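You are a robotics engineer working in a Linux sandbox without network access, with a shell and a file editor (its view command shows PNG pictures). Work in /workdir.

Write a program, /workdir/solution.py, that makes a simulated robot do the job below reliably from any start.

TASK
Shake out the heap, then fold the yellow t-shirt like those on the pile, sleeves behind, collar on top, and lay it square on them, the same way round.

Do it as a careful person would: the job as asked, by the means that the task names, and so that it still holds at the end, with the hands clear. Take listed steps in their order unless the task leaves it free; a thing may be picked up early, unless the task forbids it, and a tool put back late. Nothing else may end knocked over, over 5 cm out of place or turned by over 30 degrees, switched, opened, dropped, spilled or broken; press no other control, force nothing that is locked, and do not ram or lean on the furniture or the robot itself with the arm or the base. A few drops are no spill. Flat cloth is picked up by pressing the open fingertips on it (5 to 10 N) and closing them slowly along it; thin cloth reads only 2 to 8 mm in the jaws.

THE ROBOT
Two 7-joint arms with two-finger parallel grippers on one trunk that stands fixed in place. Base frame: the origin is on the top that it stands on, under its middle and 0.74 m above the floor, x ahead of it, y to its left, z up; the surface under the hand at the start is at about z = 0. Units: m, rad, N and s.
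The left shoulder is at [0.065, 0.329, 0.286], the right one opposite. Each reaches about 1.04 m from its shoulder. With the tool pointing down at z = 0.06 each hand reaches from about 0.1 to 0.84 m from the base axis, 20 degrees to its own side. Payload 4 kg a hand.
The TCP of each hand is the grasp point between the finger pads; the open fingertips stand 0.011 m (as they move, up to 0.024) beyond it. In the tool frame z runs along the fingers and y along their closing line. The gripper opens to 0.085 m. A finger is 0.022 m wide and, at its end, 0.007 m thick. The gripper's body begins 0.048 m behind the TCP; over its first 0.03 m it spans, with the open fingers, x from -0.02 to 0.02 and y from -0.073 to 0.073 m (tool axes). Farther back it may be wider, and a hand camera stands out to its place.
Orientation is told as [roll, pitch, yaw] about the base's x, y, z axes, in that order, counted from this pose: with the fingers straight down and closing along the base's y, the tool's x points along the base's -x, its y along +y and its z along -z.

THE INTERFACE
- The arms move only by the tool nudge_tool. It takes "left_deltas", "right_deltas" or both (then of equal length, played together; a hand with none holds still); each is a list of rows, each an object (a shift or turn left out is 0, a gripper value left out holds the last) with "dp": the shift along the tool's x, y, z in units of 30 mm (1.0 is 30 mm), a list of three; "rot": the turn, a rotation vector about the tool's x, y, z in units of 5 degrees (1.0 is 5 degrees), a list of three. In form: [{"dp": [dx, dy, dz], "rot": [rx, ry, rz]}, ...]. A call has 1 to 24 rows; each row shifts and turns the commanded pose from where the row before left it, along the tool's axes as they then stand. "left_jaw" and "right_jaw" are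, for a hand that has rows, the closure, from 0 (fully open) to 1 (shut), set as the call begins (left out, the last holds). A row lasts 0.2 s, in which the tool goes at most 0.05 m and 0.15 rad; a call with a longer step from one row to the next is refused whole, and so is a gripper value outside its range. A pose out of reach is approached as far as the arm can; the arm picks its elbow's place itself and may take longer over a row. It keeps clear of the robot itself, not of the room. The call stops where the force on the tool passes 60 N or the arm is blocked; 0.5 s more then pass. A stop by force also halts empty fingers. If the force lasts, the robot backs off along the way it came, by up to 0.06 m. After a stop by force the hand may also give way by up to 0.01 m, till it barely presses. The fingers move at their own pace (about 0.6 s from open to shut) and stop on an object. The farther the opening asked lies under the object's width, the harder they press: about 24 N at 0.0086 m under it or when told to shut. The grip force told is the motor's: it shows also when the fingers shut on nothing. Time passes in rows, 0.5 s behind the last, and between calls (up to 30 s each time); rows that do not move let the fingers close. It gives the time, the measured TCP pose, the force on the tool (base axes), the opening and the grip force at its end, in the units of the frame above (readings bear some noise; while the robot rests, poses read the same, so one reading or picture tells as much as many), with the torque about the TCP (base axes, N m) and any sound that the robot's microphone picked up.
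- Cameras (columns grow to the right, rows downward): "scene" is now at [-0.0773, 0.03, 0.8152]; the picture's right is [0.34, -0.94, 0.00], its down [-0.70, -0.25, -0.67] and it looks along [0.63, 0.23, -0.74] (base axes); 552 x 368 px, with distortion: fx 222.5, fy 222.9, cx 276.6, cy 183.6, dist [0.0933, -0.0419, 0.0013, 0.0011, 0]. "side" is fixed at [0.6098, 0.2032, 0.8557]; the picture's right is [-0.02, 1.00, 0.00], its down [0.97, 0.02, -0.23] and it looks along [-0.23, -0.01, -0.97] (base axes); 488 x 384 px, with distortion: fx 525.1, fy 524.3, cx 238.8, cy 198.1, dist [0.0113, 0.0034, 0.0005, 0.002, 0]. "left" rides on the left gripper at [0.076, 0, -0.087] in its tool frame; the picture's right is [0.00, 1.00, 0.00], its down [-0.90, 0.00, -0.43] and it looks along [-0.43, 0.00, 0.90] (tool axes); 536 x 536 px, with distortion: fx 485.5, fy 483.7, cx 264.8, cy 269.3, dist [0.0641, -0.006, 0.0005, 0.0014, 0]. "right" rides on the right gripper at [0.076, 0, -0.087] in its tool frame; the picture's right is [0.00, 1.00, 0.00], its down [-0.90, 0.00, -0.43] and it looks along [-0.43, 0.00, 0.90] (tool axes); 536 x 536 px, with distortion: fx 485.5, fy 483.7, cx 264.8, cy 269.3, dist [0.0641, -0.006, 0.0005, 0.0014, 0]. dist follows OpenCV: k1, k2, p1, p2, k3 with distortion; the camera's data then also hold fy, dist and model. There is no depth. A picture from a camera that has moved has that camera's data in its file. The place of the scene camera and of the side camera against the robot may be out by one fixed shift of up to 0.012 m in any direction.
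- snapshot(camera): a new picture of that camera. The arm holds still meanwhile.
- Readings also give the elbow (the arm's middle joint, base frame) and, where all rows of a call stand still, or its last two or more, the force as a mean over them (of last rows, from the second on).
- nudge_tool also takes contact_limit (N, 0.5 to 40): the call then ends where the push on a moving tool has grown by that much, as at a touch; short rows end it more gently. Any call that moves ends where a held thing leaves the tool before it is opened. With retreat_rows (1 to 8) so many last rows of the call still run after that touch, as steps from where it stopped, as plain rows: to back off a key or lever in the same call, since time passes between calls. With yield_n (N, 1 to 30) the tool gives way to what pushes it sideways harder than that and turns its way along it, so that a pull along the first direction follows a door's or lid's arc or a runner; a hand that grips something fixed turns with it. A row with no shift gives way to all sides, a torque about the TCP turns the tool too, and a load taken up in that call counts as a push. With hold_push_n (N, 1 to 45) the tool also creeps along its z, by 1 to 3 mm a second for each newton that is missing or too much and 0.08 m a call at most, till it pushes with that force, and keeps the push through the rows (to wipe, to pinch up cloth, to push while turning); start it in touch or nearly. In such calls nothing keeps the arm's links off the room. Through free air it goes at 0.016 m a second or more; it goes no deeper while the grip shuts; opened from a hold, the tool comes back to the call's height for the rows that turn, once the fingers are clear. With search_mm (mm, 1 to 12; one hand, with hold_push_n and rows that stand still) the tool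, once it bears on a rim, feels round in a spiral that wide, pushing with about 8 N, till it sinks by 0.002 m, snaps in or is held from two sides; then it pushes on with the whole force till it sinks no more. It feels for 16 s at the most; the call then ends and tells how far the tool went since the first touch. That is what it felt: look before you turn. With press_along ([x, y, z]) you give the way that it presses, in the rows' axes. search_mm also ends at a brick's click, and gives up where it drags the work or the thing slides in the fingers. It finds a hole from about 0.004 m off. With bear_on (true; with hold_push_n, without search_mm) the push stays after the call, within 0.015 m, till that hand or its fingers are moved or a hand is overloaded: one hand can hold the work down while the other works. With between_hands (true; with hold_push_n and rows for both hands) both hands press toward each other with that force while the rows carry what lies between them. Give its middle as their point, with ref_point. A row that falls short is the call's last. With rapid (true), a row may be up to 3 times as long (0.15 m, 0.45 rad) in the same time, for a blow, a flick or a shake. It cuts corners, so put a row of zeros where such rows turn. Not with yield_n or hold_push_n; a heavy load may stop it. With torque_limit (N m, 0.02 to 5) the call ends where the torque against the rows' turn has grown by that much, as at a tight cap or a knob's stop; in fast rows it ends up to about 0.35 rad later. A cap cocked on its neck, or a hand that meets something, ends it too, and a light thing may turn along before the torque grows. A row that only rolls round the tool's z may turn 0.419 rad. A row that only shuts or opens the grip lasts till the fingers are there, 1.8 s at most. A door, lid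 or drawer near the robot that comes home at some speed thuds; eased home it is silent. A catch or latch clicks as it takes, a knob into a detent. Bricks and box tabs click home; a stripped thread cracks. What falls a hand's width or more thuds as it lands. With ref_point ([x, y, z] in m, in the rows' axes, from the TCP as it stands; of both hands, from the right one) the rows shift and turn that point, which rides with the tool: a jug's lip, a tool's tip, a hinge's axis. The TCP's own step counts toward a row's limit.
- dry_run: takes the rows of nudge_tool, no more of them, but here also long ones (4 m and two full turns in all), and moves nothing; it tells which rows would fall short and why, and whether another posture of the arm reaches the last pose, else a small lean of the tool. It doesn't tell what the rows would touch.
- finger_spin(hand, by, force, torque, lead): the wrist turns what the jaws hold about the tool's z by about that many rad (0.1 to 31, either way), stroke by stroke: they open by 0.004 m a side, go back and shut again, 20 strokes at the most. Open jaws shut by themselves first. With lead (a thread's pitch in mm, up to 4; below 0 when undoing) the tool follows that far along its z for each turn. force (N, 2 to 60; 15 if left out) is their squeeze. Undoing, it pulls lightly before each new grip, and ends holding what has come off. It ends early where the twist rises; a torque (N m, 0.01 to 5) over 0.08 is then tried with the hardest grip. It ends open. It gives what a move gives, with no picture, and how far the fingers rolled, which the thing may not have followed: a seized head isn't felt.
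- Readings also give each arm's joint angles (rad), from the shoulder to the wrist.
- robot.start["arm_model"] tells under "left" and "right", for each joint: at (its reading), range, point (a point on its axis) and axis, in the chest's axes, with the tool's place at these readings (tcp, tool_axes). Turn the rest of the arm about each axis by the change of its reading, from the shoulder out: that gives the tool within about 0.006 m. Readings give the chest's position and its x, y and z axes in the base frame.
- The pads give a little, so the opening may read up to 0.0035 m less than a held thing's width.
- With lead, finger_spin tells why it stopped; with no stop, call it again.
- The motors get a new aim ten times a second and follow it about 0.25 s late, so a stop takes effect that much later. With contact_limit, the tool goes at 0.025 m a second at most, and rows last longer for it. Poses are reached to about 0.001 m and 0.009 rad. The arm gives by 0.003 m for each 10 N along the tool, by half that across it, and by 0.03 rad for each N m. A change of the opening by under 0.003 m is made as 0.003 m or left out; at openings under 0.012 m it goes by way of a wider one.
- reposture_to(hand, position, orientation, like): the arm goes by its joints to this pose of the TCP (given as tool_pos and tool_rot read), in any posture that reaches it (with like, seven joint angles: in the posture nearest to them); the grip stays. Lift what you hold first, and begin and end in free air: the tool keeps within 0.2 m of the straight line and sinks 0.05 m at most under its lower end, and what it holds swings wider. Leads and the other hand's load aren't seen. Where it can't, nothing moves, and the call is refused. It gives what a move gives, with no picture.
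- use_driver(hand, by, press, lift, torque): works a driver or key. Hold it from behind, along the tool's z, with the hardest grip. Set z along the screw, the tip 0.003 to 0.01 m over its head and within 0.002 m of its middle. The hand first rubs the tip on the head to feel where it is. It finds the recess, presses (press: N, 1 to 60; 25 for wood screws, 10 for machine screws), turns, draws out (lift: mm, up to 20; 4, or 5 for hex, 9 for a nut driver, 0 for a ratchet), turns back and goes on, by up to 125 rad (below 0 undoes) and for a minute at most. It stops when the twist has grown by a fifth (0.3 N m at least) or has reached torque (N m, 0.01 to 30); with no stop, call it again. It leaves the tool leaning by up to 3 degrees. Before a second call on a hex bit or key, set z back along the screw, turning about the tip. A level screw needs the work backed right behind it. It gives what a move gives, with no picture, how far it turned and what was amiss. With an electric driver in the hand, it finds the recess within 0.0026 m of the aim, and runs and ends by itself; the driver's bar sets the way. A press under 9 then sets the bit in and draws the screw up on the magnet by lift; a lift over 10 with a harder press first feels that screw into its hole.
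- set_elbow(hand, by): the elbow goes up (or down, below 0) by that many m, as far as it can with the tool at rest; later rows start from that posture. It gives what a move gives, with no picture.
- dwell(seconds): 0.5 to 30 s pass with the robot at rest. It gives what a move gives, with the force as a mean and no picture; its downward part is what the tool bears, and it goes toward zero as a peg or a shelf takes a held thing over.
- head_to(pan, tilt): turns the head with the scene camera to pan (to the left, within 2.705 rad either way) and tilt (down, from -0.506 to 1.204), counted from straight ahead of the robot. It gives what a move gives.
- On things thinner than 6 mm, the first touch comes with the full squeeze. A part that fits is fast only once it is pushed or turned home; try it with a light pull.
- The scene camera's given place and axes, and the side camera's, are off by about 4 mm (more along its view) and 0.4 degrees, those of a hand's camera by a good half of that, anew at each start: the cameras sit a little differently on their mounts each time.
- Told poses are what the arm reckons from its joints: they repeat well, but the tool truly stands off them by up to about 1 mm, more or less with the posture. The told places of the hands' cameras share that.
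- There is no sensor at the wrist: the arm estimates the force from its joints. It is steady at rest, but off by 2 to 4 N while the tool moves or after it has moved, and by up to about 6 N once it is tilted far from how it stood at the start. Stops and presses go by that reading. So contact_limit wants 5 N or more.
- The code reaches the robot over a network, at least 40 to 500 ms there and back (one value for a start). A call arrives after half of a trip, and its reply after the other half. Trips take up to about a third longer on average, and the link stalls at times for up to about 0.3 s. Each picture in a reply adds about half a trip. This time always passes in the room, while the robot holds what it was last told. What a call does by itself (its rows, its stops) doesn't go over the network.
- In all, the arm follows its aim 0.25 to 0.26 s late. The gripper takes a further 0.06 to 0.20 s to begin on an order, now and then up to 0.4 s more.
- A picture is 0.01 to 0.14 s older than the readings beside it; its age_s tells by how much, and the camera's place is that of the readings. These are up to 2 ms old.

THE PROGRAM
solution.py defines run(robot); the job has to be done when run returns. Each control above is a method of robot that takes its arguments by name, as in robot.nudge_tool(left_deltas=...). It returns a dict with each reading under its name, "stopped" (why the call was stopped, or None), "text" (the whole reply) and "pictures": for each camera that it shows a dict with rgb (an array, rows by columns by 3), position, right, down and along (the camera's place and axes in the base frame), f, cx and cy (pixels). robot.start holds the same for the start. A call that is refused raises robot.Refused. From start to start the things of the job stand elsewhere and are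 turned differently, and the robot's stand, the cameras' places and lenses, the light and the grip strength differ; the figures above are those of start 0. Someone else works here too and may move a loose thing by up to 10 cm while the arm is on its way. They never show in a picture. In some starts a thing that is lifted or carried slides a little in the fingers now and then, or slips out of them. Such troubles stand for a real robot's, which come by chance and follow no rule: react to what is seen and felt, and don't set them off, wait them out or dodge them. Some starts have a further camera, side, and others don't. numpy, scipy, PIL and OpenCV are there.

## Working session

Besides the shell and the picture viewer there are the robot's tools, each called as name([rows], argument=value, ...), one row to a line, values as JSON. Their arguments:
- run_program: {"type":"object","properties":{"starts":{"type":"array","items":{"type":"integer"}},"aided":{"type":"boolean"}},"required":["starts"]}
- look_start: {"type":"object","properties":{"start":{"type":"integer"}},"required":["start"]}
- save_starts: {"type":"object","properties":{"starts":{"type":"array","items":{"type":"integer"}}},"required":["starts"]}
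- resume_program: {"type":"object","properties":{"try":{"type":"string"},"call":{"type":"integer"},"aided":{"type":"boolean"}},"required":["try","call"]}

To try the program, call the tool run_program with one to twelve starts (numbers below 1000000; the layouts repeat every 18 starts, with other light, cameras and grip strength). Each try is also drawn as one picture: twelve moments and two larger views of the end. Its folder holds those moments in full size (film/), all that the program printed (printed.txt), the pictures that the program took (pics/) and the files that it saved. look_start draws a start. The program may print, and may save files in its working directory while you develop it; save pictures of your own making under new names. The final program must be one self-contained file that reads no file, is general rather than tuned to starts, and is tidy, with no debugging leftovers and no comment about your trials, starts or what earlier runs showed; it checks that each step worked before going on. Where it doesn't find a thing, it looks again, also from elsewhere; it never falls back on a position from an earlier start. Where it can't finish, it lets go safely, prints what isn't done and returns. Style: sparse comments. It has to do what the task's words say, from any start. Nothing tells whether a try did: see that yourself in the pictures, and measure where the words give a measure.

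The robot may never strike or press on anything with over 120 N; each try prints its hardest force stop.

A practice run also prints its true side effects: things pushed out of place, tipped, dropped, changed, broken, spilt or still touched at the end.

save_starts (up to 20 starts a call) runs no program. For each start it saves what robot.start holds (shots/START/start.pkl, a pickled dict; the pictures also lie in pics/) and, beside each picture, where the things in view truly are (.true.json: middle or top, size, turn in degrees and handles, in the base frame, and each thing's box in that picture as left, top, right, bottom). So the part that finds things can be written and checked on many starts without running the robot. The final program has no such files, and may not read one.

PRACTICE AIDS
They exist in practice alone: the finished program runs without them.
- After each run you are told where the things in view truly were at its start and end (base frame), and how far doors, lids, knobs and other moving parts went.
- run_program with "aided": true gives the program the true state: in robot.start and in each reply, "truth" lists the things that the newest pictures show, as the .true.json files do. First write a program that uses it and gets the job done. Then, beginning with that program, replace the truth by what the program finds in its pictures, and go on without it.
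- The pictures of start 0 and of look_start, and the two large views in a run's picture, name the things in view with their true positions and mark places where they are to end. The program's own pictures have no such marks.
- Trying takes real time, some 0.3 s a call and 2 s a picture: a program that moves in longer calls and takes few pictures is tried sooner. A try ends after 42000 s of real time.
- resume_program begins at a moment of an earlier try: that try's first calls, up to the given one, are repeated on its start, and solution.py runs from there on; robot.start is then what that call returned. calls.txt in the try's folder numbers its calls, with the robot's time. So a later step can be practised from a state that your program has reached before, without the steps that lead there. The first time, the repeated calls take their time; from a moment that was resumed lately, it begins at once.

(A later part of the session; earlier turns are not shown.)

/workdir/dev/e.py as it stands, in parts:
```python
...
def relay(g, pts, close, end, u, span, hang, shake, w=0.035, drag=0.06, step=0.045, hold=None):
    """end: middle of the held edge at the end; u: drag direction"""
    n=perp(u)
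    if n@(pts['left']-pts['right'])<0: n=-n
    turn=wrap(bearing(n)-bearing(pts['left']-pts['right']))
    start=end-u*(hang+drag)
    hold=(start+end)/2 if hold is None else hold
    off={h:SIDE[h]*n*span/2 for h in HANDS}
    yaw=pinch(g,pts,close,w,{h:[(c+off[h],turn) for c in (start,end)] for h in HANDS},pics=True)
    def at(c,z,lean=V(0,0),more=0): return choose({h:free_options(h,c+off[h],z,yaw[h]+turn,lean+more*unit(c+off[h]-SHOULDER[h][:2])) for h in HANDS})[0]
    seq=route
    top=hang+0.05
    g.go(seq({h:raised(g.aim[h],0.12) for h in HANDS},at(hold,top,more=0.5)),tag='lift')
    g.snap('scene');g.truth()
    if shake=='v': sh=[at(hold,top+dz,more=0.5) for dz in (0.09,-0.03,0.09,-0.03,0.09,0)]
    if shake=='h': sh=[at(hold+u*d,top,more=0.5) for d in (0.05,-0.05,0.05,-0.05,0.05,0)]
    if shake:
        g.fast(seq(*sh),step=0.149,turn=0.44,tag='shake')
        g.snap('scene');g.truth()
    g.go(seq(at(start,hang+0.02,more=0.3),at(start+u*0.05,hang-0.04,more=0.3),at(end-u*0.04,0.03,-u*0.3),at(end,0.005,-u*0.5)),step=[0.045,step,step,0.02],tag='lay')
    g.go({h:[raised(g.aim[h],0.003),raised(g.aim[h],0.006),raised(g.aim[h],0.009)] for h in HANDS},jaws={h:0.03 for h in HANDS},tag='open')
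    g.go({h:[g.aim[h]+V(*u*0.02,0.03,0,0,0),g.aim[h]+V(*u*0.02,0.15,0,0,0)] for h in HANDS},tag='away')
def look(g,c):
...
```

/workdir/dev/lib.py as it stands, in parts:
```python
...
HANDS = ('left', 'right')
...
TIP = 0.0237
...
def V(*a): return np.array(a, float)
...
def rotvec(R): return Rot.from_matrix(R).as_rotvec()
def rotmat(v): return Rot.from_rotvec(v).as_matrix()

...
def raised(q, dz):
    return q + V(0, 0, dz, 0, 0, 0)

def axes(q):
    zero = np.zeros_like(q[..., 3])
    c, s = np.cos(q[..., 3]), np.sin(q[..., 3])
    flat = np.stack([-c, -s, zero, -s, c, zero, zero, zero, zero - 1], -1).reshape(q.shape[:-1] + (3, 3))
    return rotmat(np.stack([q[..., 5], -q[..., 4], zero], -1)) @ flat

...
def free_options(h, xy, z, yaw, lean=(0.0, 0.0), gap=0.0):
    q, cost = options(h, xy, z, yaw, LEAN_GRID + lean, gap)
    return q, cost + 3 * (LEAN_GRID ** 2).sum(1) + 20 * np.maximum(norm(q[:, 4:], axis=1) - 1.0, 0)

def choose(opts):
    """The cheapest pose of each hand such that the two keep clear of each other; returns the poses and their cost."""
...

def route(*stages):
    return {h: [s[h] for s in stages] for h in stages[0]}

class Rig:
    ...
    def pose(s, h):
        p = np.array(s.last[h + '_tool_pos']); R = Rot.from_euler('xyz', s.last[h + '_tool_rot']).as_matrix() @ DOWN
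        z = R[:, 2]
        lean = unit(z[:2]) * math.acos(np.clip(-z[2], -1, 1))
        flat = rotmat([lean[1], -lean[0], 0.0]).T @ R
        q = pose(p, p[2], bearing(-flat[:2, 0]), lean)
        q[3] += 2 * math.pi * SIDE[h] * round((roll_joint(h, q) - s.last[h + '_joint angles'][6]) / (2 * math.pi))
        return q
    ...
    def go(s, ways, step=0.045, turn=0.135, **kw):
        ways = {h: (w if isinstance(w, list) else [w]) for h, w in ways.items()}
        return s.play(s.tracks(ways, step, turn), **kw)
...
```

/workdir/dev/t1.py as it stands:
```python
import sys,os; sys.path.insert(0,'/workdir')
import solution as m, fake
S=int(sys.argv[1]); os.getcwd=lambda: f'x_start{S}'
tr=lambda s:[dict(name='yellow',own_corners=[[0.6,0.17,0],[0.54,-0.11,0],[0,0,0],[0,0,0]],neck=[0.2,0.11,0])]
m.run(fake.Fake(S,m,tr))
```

```bash
cd /workdir; python3 - <<'E'
s=open('dev/lib.py').read()
s=s.replace("def rotmat(v): return Rot.from_rotvec(v).as_matrix()","def rotmat(v): return Rot.from_rotvec(v.reshape(-1, 3)).as_matrix().reshape(v.shape + (3,))")
s=s.replace("rotmat([lean[1], -lean[0], 0.0])","rotmat(V(lean[1], -lean[0], 0.0))")
s=s.replace("def route(","""def fingertips(q):
    return q[:3] + TIP * axes(q)[:, 2]

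def route(""")
open('dev/lib.py','w').write(s)
s=open('dev/e.py').read()
s=s.replace("g.go({h:[g.aim[h]+V(*u*0.02,0.03,0,0,0),g.aim[h]+V(*u*0.02,0.15,0,0,0)] for h in HANDS},tag='away')","g.go(seq(at(end+u*0.015,0.04,-u*0.4),at(end+u*0.015,0.15)),tag='away')")
s=s.replace("seq({h:raised(g.aim[h],0.12) for h in HANDS},","seq(choose({h:free_options(h,pts[h],0.12,yaw[h]) for h in HANDS})[0],")
open('dev/e.py','w').write(s)
E
cat dev/lib.py dev/e.py > solution.py; cd dev
for s in 15 69 87 159; do python3 t1.py $s 2>&1| grep '^\[\|^pinch\|Error' | cut -c1-200 | tr '\n' ' '; echo; echo; done; time python3 t1.py 15 2>&1| tail -30 | cut -c1-100
```

```text
[0.0|0]  pinch {'left': array([0.517, 0.144]), 'right': array([ 0.631, -0.025])} 0.18849555921538758 [2.9|0] over  [5.0|0] down  [6.3|0] press  [7.6|0] jaw  [10.7|0] lift  [12.6|0] shake  [17.1|0] lay  [18.4|0] open  [19.9|0] away  [21.4|0] look  [23.3|0] aside  pinch {'left': array([0.60977802, 0.16790471]), 'right': array([ 0.54977802, -0.11209529])} 0.08158217961432901 [25.2|0] over  [27.3|0] down  [28.6|0] press  [29.9|0] jaw  [33.0|0] lift  [34.9|0] shake  [40.2|0] lay  [41.5|0] open  [43.0|0] away  [44.7|0] look  [46.6|0] aside  pinch {'left': array([0.21901995, 0.19796727]), 'right': array([0.18098005, 0.02203273])} 0.7476240843274428 [48.7|0] over  [50.8|0] down  [52.1|0] press  [53.4|0] jaw  [56.5|0] lift  [61.8|0] lay  [63.1|0] open  [64.8|1] away  [66.5|1] look  [68.4|1] aside  

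[0.0|0]  pinch {'left': array([0.5086117 , 0.15643529]), 'right': array([ 0.6337961, -0.0291451])} 0.18849555921538758 [2.9|0] over  [5.0|0] down  [6.3|0] press  [7.6|0] jaw  [10.7|0] lift  [12.6|0] shake  [17.1|0] lay  [18.4|0] open  [20.3|0] away  [21.8|0] look  [23.7|0] aside  pinch {'left': array([0.60977802, 0.16790471]), 'right': array([ 0.54977802, -0.11209529])} 0.08158217961432901 [25.6|0] over  [27.7|0] down  [29.0|0] press  [30.3|0] jaw  [33.4|0] lift  [35.3|0] shake  [40.6|0] lay  [41.9|0] open  [43.4|0] away  [45.1|0] look  [47.0|0] aside  pinch {'left': array([0.22911109, 0.21624756]), 'right': array([0.18261788, 0.00121645])} 0.56167147863293 [49.1|0] over  [51.2|0] down  [52.5|0] press  [53.8|0] jaw  [56.9|0] lift  [62.2|0] lay  [63.5|0] open  [65.2|0] away  [66.9|0] look  [68.8|0] aside  

[0.0|0]  pinch {'left': array([0.517, 0.144]), 'right': array([ 0.631, -0.025])} 0.18849555921538758 [2.9|0] over  [5.0|0] down  [6.3|0] press  [7.6|0] jaw  [10.7|0] lift  [12.6|0] shake  [17.1|0] lay  [18.4|0] open  [19.9|0] away  [21.4|0] look  [23.3|0] aside  pinch {'left': array([0.60977802, 0.16790471]), 'right': array([ 0.54977802, -0.11209529])} 0.08158217961432901 [25.2|0] over  [27.3|0] down  [28.6|0] press  [29.9|0] jaw  [33.0|0] lift  [34.9|0] shake  [40.2|0] lay  [41.5|0] open  [43.0|0] away  [44.7|0] look  [46.6|0] aside  pinch {'left': array([0.21901995, 0.19796727]), 'right': array([0.18098005, 0.02203273])} 0.7476240843274428 [48.7|0] over  [50.8|0] down  [52.1|0] press  [53.4|0] jaw  [56.5|0] lift  [61.8|1] lay  [63.1|1] open  [64.8|1] away  [66.5|1] look  [68.4|1] aside  

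[0.0|0]  pinch {'left': array([0.517, 0.144]), 'right': array([ 0.631, -0.025])} 0.18849555921538758 [2.9|0] over  [5.0|0] down  [6.3|0] press  [7.6|0] jaw  [10.7|0] lift  [12.6|0] shake  [17.1|0] lay  [18.4|0] open  [19.9|0] away  [21.4|0] look  [23.3|0] aside  

      r [0.1798, 0.01652, 0.16774] e[0, 0, 2] yaw-102 lean[3, 13] F[0.0, 0.0, 0.0] w0.03500000000000
[50.8|0] down 
      l [0.21923, 0.19233, 0.02875] e[0, 0, 2] yaw272 lean[-1, 14] F[0.0, 0.0, 0.0] w0.0350000000000
      r [0.1798, 0.01652, 0.02874] e[0, 0, 2] yaw-102 lean[3, 13] F[0.0, 0.0, 0.0] w0.03500000000000
[52.1|0] press 
      l [0.21923, 0.19233, 0.02875] e[0, 0, 2] yaw272 lean[-1, 14] F[0.0, 0.0, 0.0] w0.0350000000000
      r [0.1798, 0.01652, 0.02874] e[0, 0, 2] yaw-102 lean[3, 13] F[0.0, 0.0, 0.0] w0.03500000000000
[53.4|0] jaw 
      l [0.21923, 0.19233, 0.02905] e[0, 0, 2] yaw272 lean[-1, 14] F[0.0, 0.0, 0.0] w0.003 g0.0 q[-0
      r [0.1798, 0.01652, 0.02904] e[0, 0, 2] yaw-102 lean[3, 13] F[0.0, 0.0, 0.0] w0.003 g0.0 q[-0.
[56.5|0] lift 
      l [0.40815, 0.16411, 0.48838] e[0, 0, 2] yaw273 lean[26, -12] F[0.0, 0.0, 0.0] w0.003 g0.0 q[-
      r [0.37589, -0.02536, 0.48914] e[0, 0, 2] yaw-101 lean[21, 20] F[0.0, 0.0, 0.0] w0.003 g0.0 q[
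   truth {'own_corners': [[0.6, 0.17, 0], [0.54, -0.11, 0], [0, 0, 0], [0, 0, 0]], 'neck': [0.2, 0.1
[61.8|0] lay 
      l [0.21739, 0.19123, 0.03307] e[0, 0, 2] yaw273 lean[-1, 17] F[0.0, 0.0, 0.0] w0.003 g0.0 q[-0
      r [0.16966, 0.01931, 0.03258] e[0, 0, 2] yaw-101 lean[34, 6] F[0.0, 0.0, 0.0] w0.003 g0.0 q[-0
[63.1|0] open 
      l [0.21739, 0.19123, 0.04207] e[0, 0, 2] yaw273 lean[-1, 17] F[0.0, 0.0, 0.0] w0.03 g0.0 q[-0.
      r [0.16966, 0.01931, 0.04158] e[0, 0, 2] yaw-101 lean[34, 6] F[0.0, 0.0, 0.0] w0.03 g0.0 q[-0.
[64.8|1] away 
      l [0.20245, 0.2012, 0.1758] e[0, 0, 2] yaw273 lean[0, 0] F[0.0, 0.0, 0.0] w0.03 g0.0 q[-0.66, 
      r [0.16811, 0.0245, 0.1758] e[0, 0, 2] yaw-101 lean[0, 0] F[0.0, 0.0, 0.0] w0.03 g0.0 q[-0.21,
[66.5|1] look 
      l [0.40124, 0.22324, 0.44638] e[0, 0, 2] yaw180 lean[0, -6] F[0.0, 0.0, 0.0] w0.085 g0.0 q[-0.
      r [0.40124, -0.0815, 0.44638] e[0, 0, 2] yaw-180 lean[0, 6] F[0.0, 0.0, 0.0] w0.085 g0.0 q[-0.
[68.4|1] aside 
      l [0.35001, 0.54999, 0.3258] e[0, 0, 2] yaw180 lean[0, 0] F[0.0, 0.0, 0.0] w0.085 g0.0 q[-0.66
      r [0.35001, -0.55002, 0.3258] e[0, 0, 2] yaw-180 lean[0, 0] F[0.0, 0.0, 0.0] w0.085 g0.0 q[-0.
   truth {'own_corners': [[0.6, 0.17, 0], [0.54, -0.11, 0], [0, 0, 0], [0, 0, 0]], 'neck': [0.2, 0.1
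real	0m1.039s
user	0m1.178s
sys	0m0.063s
```

```bash
cd /workdir; ls; ls runs; cat dev/lib.py
```

```text
dev
pics
runs
shots
solution.py
start0
002_start0
003_start0
004_start10
004_start15
004_start6
005_start15
005_start33
005_start51
import math, time, os, itertools
import cv2
import numpy as np
from scipy.spatial.transform import Rotation as Rot

HANDS = ('left', 'right')
SIDE = {'left': 1.0, 'right': -1.0}
DOWN = np.diag([-1.0, 1.0, -1.0])
UP = np.array([0.0, 0.0, 1.0])
UPPER, FORE, HAND = 0.421, 0.314, 0.309
TIP = 0.0237
SHOULDER = {h: np.array([0.06, 0.33 * SIDE[h], 0.286]) for h in HANDS}
rad = math.radians
norm = np.linalg.norm
def V(*a): return np.array(a, float)
def unit(v): return np.asarray(v, float) / max(norm(v), 1e-9)
def heading(a): return V(math.cos(a), math.sin(a))
def bearing(v): return math.atan2(v[1], v[0])
def perp(v): return V(-v[1], v[0])
def wrap(a): return (a + math.pi) % (2 * math.pi) - math.pi
def rotvec(R): return Rot.from_matrix(R).as_rotvec()
def rotmat(v): return Rot.from_rotvec(v.reshape(-1, 3)).as_matrix().reshape(v.shape + (3,))

def pose(xy, z, yaw, lean=(0.0, 0.0)):
    """A hand pose is [x, y, z, yaw, lean x, lean y]; the lean is the way the fingers point, in rad off the vertical."""
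    return V(xy[0], xy[1], z, yaw, lean[0], lean[1])

def raised(q, dz):
    return q + V(0, 0, dz, 0, 0, 0)

def axes(q):
    zero = np.zeros_like(q[..., 3])
    c, s = np.cos(q[..., 3]), np.sin(q[..., 3])
    flat = np.stack([-c, -s, zero, -s, c, zero, zero, zero, zero - 1], -1).reshape(q.shape[:-1] + (3, 3))
    return rotmat(np.stack([q[..., 5], -q[..., 4], zero], -1)) @ flat

def posture(h, q, R=None):
    """Elbow, wrist, shoulder-to-wrist distance and wrist bend with the elbow up."""
    z = (axes(q) if R is None else R)[..., 2]
    wrist = q[..., :3] - HAND * z
    span = norm(wrist - SHOULDER[h], axis=-1, keepdims=True)
    e = (wrist - SHOULDER[h]) / span
    c = np.minimum(span, UPPER + FORE - 1e-3)
    a = np.clip((UPPER ** 2 - FORE ** 2 + c * c) / (2 * c), -UPPER, UPPER)
    up = UP - e * e[..., 2:]
    elbow = SHOULDER[h] + a * e + np.sqrt(UPPER ** 2 - a * a) * up / (norm(up, axis=-1, keepdims=True) + 1e-9)
    fore = (wrist - elbow) / norm(wrist - elbow, axis=-1, keepdims=True)
    return elbow, wrist, span[..., 0], np.arccos(np.clip((fore * z).sum(-1), -1, 1))

def roll_joint(h, q):
    return math.pi - SIDE[h] * (q[..., 3] - np.arctan2(q[..., 1] - SHOULDER[h][1], np.maximum(q[..., 0] - SHOULDER[h][0], 0.02)))

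HAND_BALLS = np.array([[0, 0, 0.0, .022], [0, .035, -.05, .03], [0, -.035, -.05, .03], [.072, .03, -.105, .028],
                       [.072, -.03, -.105, .028], [0, 0, -.1, .048], [0, 0, -.16, .048], [0, 0, -.23, .05]])
BALL_RADII = np.r_[HAND_BALLS[:, 3], np.full(7, 0.055)]

def balls(h, q):
    R = axes(q)
    elbow, wrist, _, _ = posture(h, q, R)
    hand = q[..., None, :3] + HAND_BALLS[:, :3] @ np.swapaxes(R, -1, -2)
    links = [wrist + (elbow - wrist) * t for t in (0, .25, .5, .75, 1)] + [elbow + (SHOULDER[h] - elbow) * t for t in (.25, .5)]
    return np.concatenate([hand, np.stack(links, -2)], -2)

def clearance(ql, qr):
    a, b = balls('left', ql), balls('right', qr)
    gaps = norm(a[..., :, None, :] - b[..., None, :, :], axis=-1) - BALL_RADII[:, None] - BALL_RADII
    return gaps.min((-1, -2))

def strain(h, q, R=None):
    _, _, span, bend = posture(h, q, R)
    over = lambda v: np.maximum(v, 0)
    return (over(span - 0.70) / 0.02) ** 2 + (over(0.275 - span) / 0.015) ** 2 + (over(bend - 1.65) / 0.2) ** 2 \
        + (over(np.abs(roll_joint(h, q)) - 2.4) / 0.45) ** 2

def options(h, xy, z, yaws, leans, gap=0.0):
    """Poses with the fingertips over xy and their lowest corner at z, and how hard each is to reach."""
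    q = np.zeros((len(leans), 6))
    q[:, :2], q[:, 2], q[:, 3], q[:, 4:] = xy, z, yaws, leans
    R = axes(q)
    q[:, :3] -= TIP * R[:, :, 2]
    q[:, 2] += 0.011 * np.abs(R[:, 2, 0]) + (gap / 2 + 0.007) * np.abs(R[:, 2, 1])
    return q, strain(h, q, R)

LEAN_GRID = np.array([(a, b) for a in np.arange(-9, 10) * 0.1 for b in np.arange(-9, 10) * 0.1 if a * a + b * b < 0.85])

def free_options(h, xy, z, yaw, lean=(0.0, 0.0), gap=0.0):
    q, cost = options(h, xy, z, yaw, LEAN_GRID + lean, gap)
    return q, cost + 3 * (LEAN_GRID ** 2).sum(1) + 20 * np.maximum(norm(q[:, 4:], axis=1) - 1.0, 0)

def choose(opts):
    """The cheapest pose of each hand such that the two keep clear of each other; returns the poses and their cost."""
    order = {h: np.argsort(c)[:60] for h, (q, c) in opts.items()}
    best = {h: opts[h][0][order[h][0]] for h in opts}
    if len(opts) < 2 or clearance(best['left'], best['right']) > 0.03:
        return best, sum(c.min() for _, c in opts.values())
    (ql, cl), (qr, cr) = [(opts[h][0][order[h]], opts[h][1][order[h]]) for h in HANDS]
    total = cl[:, None] + cr + (np.maximum(0.03 - clearance(ql[:, None], qr[None]), 0) / 0.012) ** 2
    i, j = np.unravel_index(total.argmin(), total.shape)
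    return {'left': ql[i], 'right': qr[j]}, total[i, j]

def pinch_options(h, xy, close, slack=0.0, later=(), now=None):
    """Pinch poses closing along `close` (give or take slack), leaning only about the closing line."""
    base = bearing(close) - math.pi / 2
    base += round((SIDE[h] * math.pi - base) / math.pi) * math.pi
    turns = np.linspace(-slack, slack, 5) if slack else [0.0]
    k, d, t = [a.ravel() for a in np.meshgrid(np.arange(-1, 2), turns, np.arange(-8, 9) * 0.08)]
    yaws = base + k * math.pi + d
    q, cost = options(h, xy, 0.0, yaws, t[:, None] * np.stack([np.cos(yaws), np.sin(yaws)], 1))
    cost = cost + 4 * t ** 2 + 0.6 * d ** 2
    for p, turn in later:
        moved = q + V(0, 0, 0, turn, 0, 0)
        moved[:, :2] = p
        cost += (np.maximum(np.abs(roll_joint(h, moved)) - 2.4, 0) / 0.45) ** 2
    if now is not None:
        cost += 0.03 * np.abs(yaws - now[3])
    return q, cost

def fingertips(q):
    return q[:3] + TIP * axes(q)[:, 2]

def route(*stages):
    return {h: [s[h] for s in stages] for h in stages[0]}

class Rig:
    def __init__(s, robot):
        s.robot = robot; s.last = robot.start; s.t0=time.time()
        s.aim = {h: s.pose(h) for h in HANDS}
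    def pose(s, h):
        p = np.array(s.last[h + '_tool_pos']); R = Rot.from_euler('xyz', s.last[h + '_tool_rot']).as_matrix() @ DOWN
        z = R[:, 2]
        lean = unit(z[:2]) * math.acos(np.clip(-z[2], -1, 1))
        flat = rotmat(V(lean[1], -lean[0], 0.0)).T @ R
        q = pose(p, p[2], bearing(-flat[:2, 0]), lean)
        q[3] += 2 * math.pi * SIDE[h] * round((roll_joint(h, q) - s.last[h + '_joint angles'][6]) / (2 * math.pi))
        return q
    def log(s, tag=''):
        l = s.last
        known=('time','left_','right_','chest','head pan','left joints allow','right joints allow','stops so far')
        extra=[x for x in l['text'].split('\n') if not x.startswith(known)]
        print(f"[{l['time']:.1f}|{time.time()-s.t0:.0f}] {tag}", *extra)
        for h in HANDS:
            q=s.pose(h)
            print(f"      {h[0]} {l[h+'_tool_pos']} e{((q-s.aim[h])[:3]*1000).round().astype(int).tolist()} yaw{math.degrees(q[3]):.0f} lean{np.degrees(q[4:]).round().astype(int).tolist()} F{l[h+'_force']} w{l[h+'_grip_width']} g{l[h+'_finger_force']} q{np.round(l[h+'_joint angles'],2).tolist()}", flush=True)
    def truth(s):
        for t in s.last.get('truth') or []:
            if 'yellow' in t['name']: print('   truth', {k:v for k,v in t.items() if k not in('name','corners','box')}, flush=True)
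    def call(s, tracks, jaws=None, tag='', **kw):
        """One nudge_tool call; returns how many rows were completed."""
        for h, t in tracks.items():
            p, R = s.aim[h][:3], axes(s.aim[h]); rows = []
            for q in t:
                S = axes(q)
                rows.append({'dp': (R.T @ (q[:3] - p) / 0.03).tolist(), 'rot': (rotvec(R.T @ S) / rad(5)).tolist()})
                p, R = q[:3], S
            kw[h + '_deltas'] = rows
            if jaws and h in jaws: kw[h + '_jaw'] = 1-jaws[h]/0.085
        s.last = s.robot.nudge_tool(**kw)
        cut = bool(s.last['stopped']) or 'out of reach' in s.last['text']
        for h, t in tracks.items():
            s.aim[h] = s.pose(h) if cut else t[-1].copy()
            if 'hold_push_n' in kw and not cut:
                s.aim[h][2] = s.pose(h)[2] - 0.0003 * kw['hold_push_n']
        s.log(tag)
        return not cut
    def play(s, tracks, jaws=None, **kw):
        n = max(len(t) for t in tracks.values())
        tracks = {h: (t + [t[-1]] * n)[:n] for h, t in tracks.items()}
        size = math.ceil(n / math.ceil(n / 24))
        for i in range(0, n, size):
            if not s.call({h: t[i:i + size] for h, t in tracks.items()}, jaws, **kw):
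                return False
        return True
    def tracks(s, ways, step=0.045, turn=0.135):
        cur = {h: s.aim[h] for h in ways}; out = {h: [] for h in ways}
        count = max(len(w) for w in ways.values())
        for k, st in enumerate(np.broadcast_to(step, count)):
            nxt = {h: w[min(k, len(w) - 1)] for h, w in ways.items()}
            n = max(1, *[math.ceil(max(norm(nxt[h][:3] - cur[h][:3]) / st, norm(nxt[h][3:] - cur[h][3:]) / turn)-1e-6) for h in ways])
            for h in ways:
                out[h] += [cur[h] + (nxt[h] - cur[h]) * i / n for i in range(1, n + 1)]
            cur = nxt
        return out
    def go(s, ways, step=0.045, turn=0.135, **kw):
        ways = {h: (w if isinstance(w, list) else [w]) for h, w in ways.items()}
        return s.play(s.tracks(ways, step, turn), **kw)
    def fast(s, ways, step=0.09, turn=0.35, **kw):
        return s.go(ways, step, turn, rapid=True, **kw)
    def jaw(s, jaws, n=3, tag='jaw', **kw):
        return s.call({h: [s.aim[h] + V(0, 0, 0.0001 * (i + 1), 0, 0, 0) for i in range(n)] for h in jaws}, jaws, tag=tag, **kw)
    def snap(s, cam):
        r = s.robot.snapshot(camera=cam)
        if r.get('truth'): s.last = dict(s.last, truth=r['truth'])
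        return r['pictures'][cam]
    def head(s, pan, tilt):
        s.last = s.robot.head_to(pan=pan, tilt=tilt)
    def dwell(s,t):
        s.last = s.robot.dwell(seconds=t); s.log('dwell')
```

```bash
cd /workdir; cat dev/e.py; cat dev/geo.py dev/ld.py dev/mont.py
```

```text
def tee(g):
    return [t for t in g.last['truth'] if 'yellow' in t['name']][0]
def pinch(g, pts, close, w=0.035, later=None, thick=0.002, pics=False, slack=0.5):
    low,cost=choose({h:pinch_options(h,pts[h],close[h],slack,later[h] if later else (),g.aim[h]) for h in pts})
    print('pinch',pts,cost)
    over={h:raised(low[h],0.14) for h in pts}
    g.fast(over,jaws={h:w for h in pts},tag='over')
    g.go({h:[raised(low[h],0.02),raised(low[h],thick+0.002),raised(low[h],thick-0.001)] for h in pts},step=[0.045,0.01,0.002],tag='down')
    if any(not 4<g.last[h+'_force'][2]<12 for h in pts):
        g.call({h:[g.aim[h]]*3 for h in pts},hold_push_n=7,tag='press')
    if pics:
        for h in pts: g.snap(h)
    g.jaw({h:0 for h in pts})
    return {h:low[h][3] for h in pts}
def relay(g, pts, close, end, u, span, hang, shake, w=0.035, drag=0.06, step=0.045, hold=None):
    """end: middle of the held edge at the end; u: drag direction"""
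    n=perp(u)
    if n@(pts['left']-pts['right'])<0: n=-n
    turn=wrap(bearing(n)-bearing(pts['left']-pts['right']))
    start=end-u*(hang+drag)
    hold=(start+end)/2 if hold is None else hold
    off={h:SIDE[h]*n*span/2 for h in HANDS}
    yaw=pinch(g,pts,close,w,{h:[(c+off[h],turn) for c in (start,end)] for h in HANDS},pics=True)
    def at(c,z,lean=V(0,0),more=0): return choose({h:free_options(h,c+off[h],z,yaw[h]+turn,lean+more*unit(c+off[h]-SHOULDER[h][:2])) for h in HANDS})[0]
    seq=route
    top=hang+0.05
    g.go(seq(choose({h:free_options(h,pts[h],0.12,yaw[h]) for h in HANDS})[0],at(hold,top,more=0.5)),tag='lift')
    g.snap('scene');g.truth()
    if shake=='v': sh=[at(hold,top+dz,more=0.5) for dz in (0.09,-0.03,0.09,-0.03,0.09,0)]
    if shake=='h': sh=[at(hold+u*d,top,more=0.5) for d in (0.05,-0.05,0.05,-0.05,0.05,0)]
    if shake:
        g.fast(seq(*sh),step=0.149,turn=0.44,tag='shake')
        g.snap('scene');g.truth()
    g.go(seq(at(start,hang+0.02,more=0.3),at(start+u*0.05,hang-0.04,more=0.3),at(end-u*0.04,0.03,-u*0.3),at(end,0.005,-u*0.5)),step=[0.045,step,step,0.02],tag='lay')
    g.go({h:[raised(g.aim[h],0.003),raised(g.aim[h],0.006),raised(g.aim[h],0.009)] for h in HANDS},jaws={h:0.03 for h in HANDS},tag='open')
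    g.go(seq(at(end+u*0.015,0.04,-u*0.4),at(end+u*0.015,0.15)),tag='away')
def look(g,c):
    g.fast(choose({h:free_options(h,c+V(0.0,SIDE[h]*0.15),0.42,SIDE[h]*math.pi,V(-0.1,0)) for h in HANDS})[0],jaws={h:0.085 for h in HANDS},tag='look')
    g.snap('left');g.snap('right')
    g.fast(choose({h:free_options(h,V(0.35,SIDE[h]*0.55),0.3,SIDE[h]*math.pi) for h in HANDS})[0],tag='aside')
    g.snap('scene');g.snap('side');g.truth()
def run(robot):
    g=Rig(robot); g.log()
    S=int(os.getcwd().split('start')[-1].split('_')[0]); v=(S-15)//18
    g.head(0.25,0.95)
    t=tee(g); c=np.array(t['own_corners'])[:,:2]; neck=V(*t['neck'][:2])
    u=heading(rad(-11)); n=perp(u); collar=V(0.2,0.11); hem=collar+0.41*u; mid=(collar+hem)/2
    pr,pl=c[2].copy(),c[3].copy()
    # heap frame: a from corner 2 to corner 3
    a=unit(pl-pr); b=perp(a)*np.sign(perp(a)@(neck-pr))
    kind=v%4; shake='vh'[v//4%2]
    span=0.37; hang=0.30
    if kind==1: pr=pr+a*0.008+b*0.05; span=0.39; hang=0.34
    if kind==2: pr=pr+a*0.008+b*0.05; pl=pl-a*0.045+b*0.075; span=0.36; hang=0.36
    if kind==3: pl=pl+a*0.015; pr=pr-a*0.005; span=0.41
    if v>=8:
        relay(g,dict(left=pl,right=pr),dict(left=a,right=a),hem-u*0.04,u,span,hang,shake,hold=mid)
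        look(g,mid); return
    relay(g,dict(left=pl,right=pr),dict(left=a,right=a),hem-u*hang,-u,span,hang,shake,hold=mid,drag=0.05)
    look(g,mid)
    c=np.array(tee(g)['own_corners'])[:,:2]
    pl,pr=(c[0],c[1]) if c[0][1]>c[1][1] else (c[1],c[0])
    m=unit(pl-pr); d=-perp(m)
    relay(g,dict(left=pl+d*0.01,right=pr+d*0.01),dict(left=d,right=d),hem,u,0.29,0.41,shake,hold=mid,drag=0.04)
    look(g,mid)
    t=tee(g); c=np.array(t['own_corners'])[:,:2]; neck=V(*t['neck'][:2])
    d=unit((c[0]+c[1])/2-neck); m=perp(d)
    half=(0.09,0.11,0.13,0.11)[kind]
    p=neck+d*(half-0.09)*0.3
    relay(g,dict(left=p+m*half,right=p-m*half),dict(left=d,right=d),collar,-u,2*half,0.41,None,hold=mid,drag=0.05)
    look(g,mid)
import numpy as np, cv2
def project(p, P):
    P=np.asarray(P,float)
    d=P-np.asarray(p['position'])
    z=d@np.asarray(p['along']); zz=np.where(z>1e-3,z,np.nan)
    x=d@np.asarray(p['right'])/zz; y=d@np.asarray(p['down'])/zz
    k1,k2,p1,p2,k3=p.get('dist',[0]*5)
    r2=x*x+y*y
    s=1+r2*(k1+r2*(k2+r2*k3))
    s=np.where(r2<2.6,s,np.nan)
    xd=x*s+2*p1*x*y+p2*(r2+2*x*x); yd=y*s+p1*(r2+2*y*y)+2*p2*x*y
    return np.stack([p['f']*xd+p['cx'],p.get('fy',p['f'])*yd+p['cy']],-1)
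def ortho(p,x0,x1,y0,y1,res,z=0):
    xs=np.arange(x1,x0,-res); ys=np.arange(y1,y0,-res)
    X,Y=np.meshgrid(xs,ys,indexing='ij')
    uv=np.nan_to_num(project(p,np.stack([X,Y,np.full_like(X,z)],-1)),nan=-10).astype(np.float32)
    return cv2.remap(p['rgb'],uv[...,0],uv[...,1],cv2.INTER_LINEAR)
import json,cv2,numpy as np
def load(f):
    f=f.replace('.png','')
    p=json.load(open(f+'.json'))
    for k in ('position','right','down','along'): p[k]=np.array(p[k])
    p['rgb']=cv2.imread(f+'.png')[:,:,::-1].copy()
    return p
import sys,glob,cv2,numpy as np,os
# usage: mont.py out cols height files...
out,cols,H=sys.argv[1],int(sys.argv[2]),int(sys.argv[3])
ims=[]
for f in sys.argv[4:]:
    im=cv2.imread(f); im=cv2.resize(im,(int(im.shape[1]*H/im.shape[0]),H),interpolation=cv2.INTER_AREA if H<im.shape[0] else cv2.INTER_CUBIC)
    p=f.split('/'); lab=(p[1] if len(p)>2 else '')+' '+p[-1][:-4]
    cv2.putText(im,lab,(4,14),0,0.45,(0,0,0),3);cv2.putText(im,lab,(4,14),0,0.45,(255,255,255),1); ims.append(im)
rows=[np.hstack(ims[i:i+cols]) for i in range(0,len(ims),cols)]
W=max(r.shape[1] for r in rows)
cv2.imwrite(out,np.vstack([np.pad(r,((0,0),(0,W-r.shape[1]),(0,0))) for r in rows]))
```

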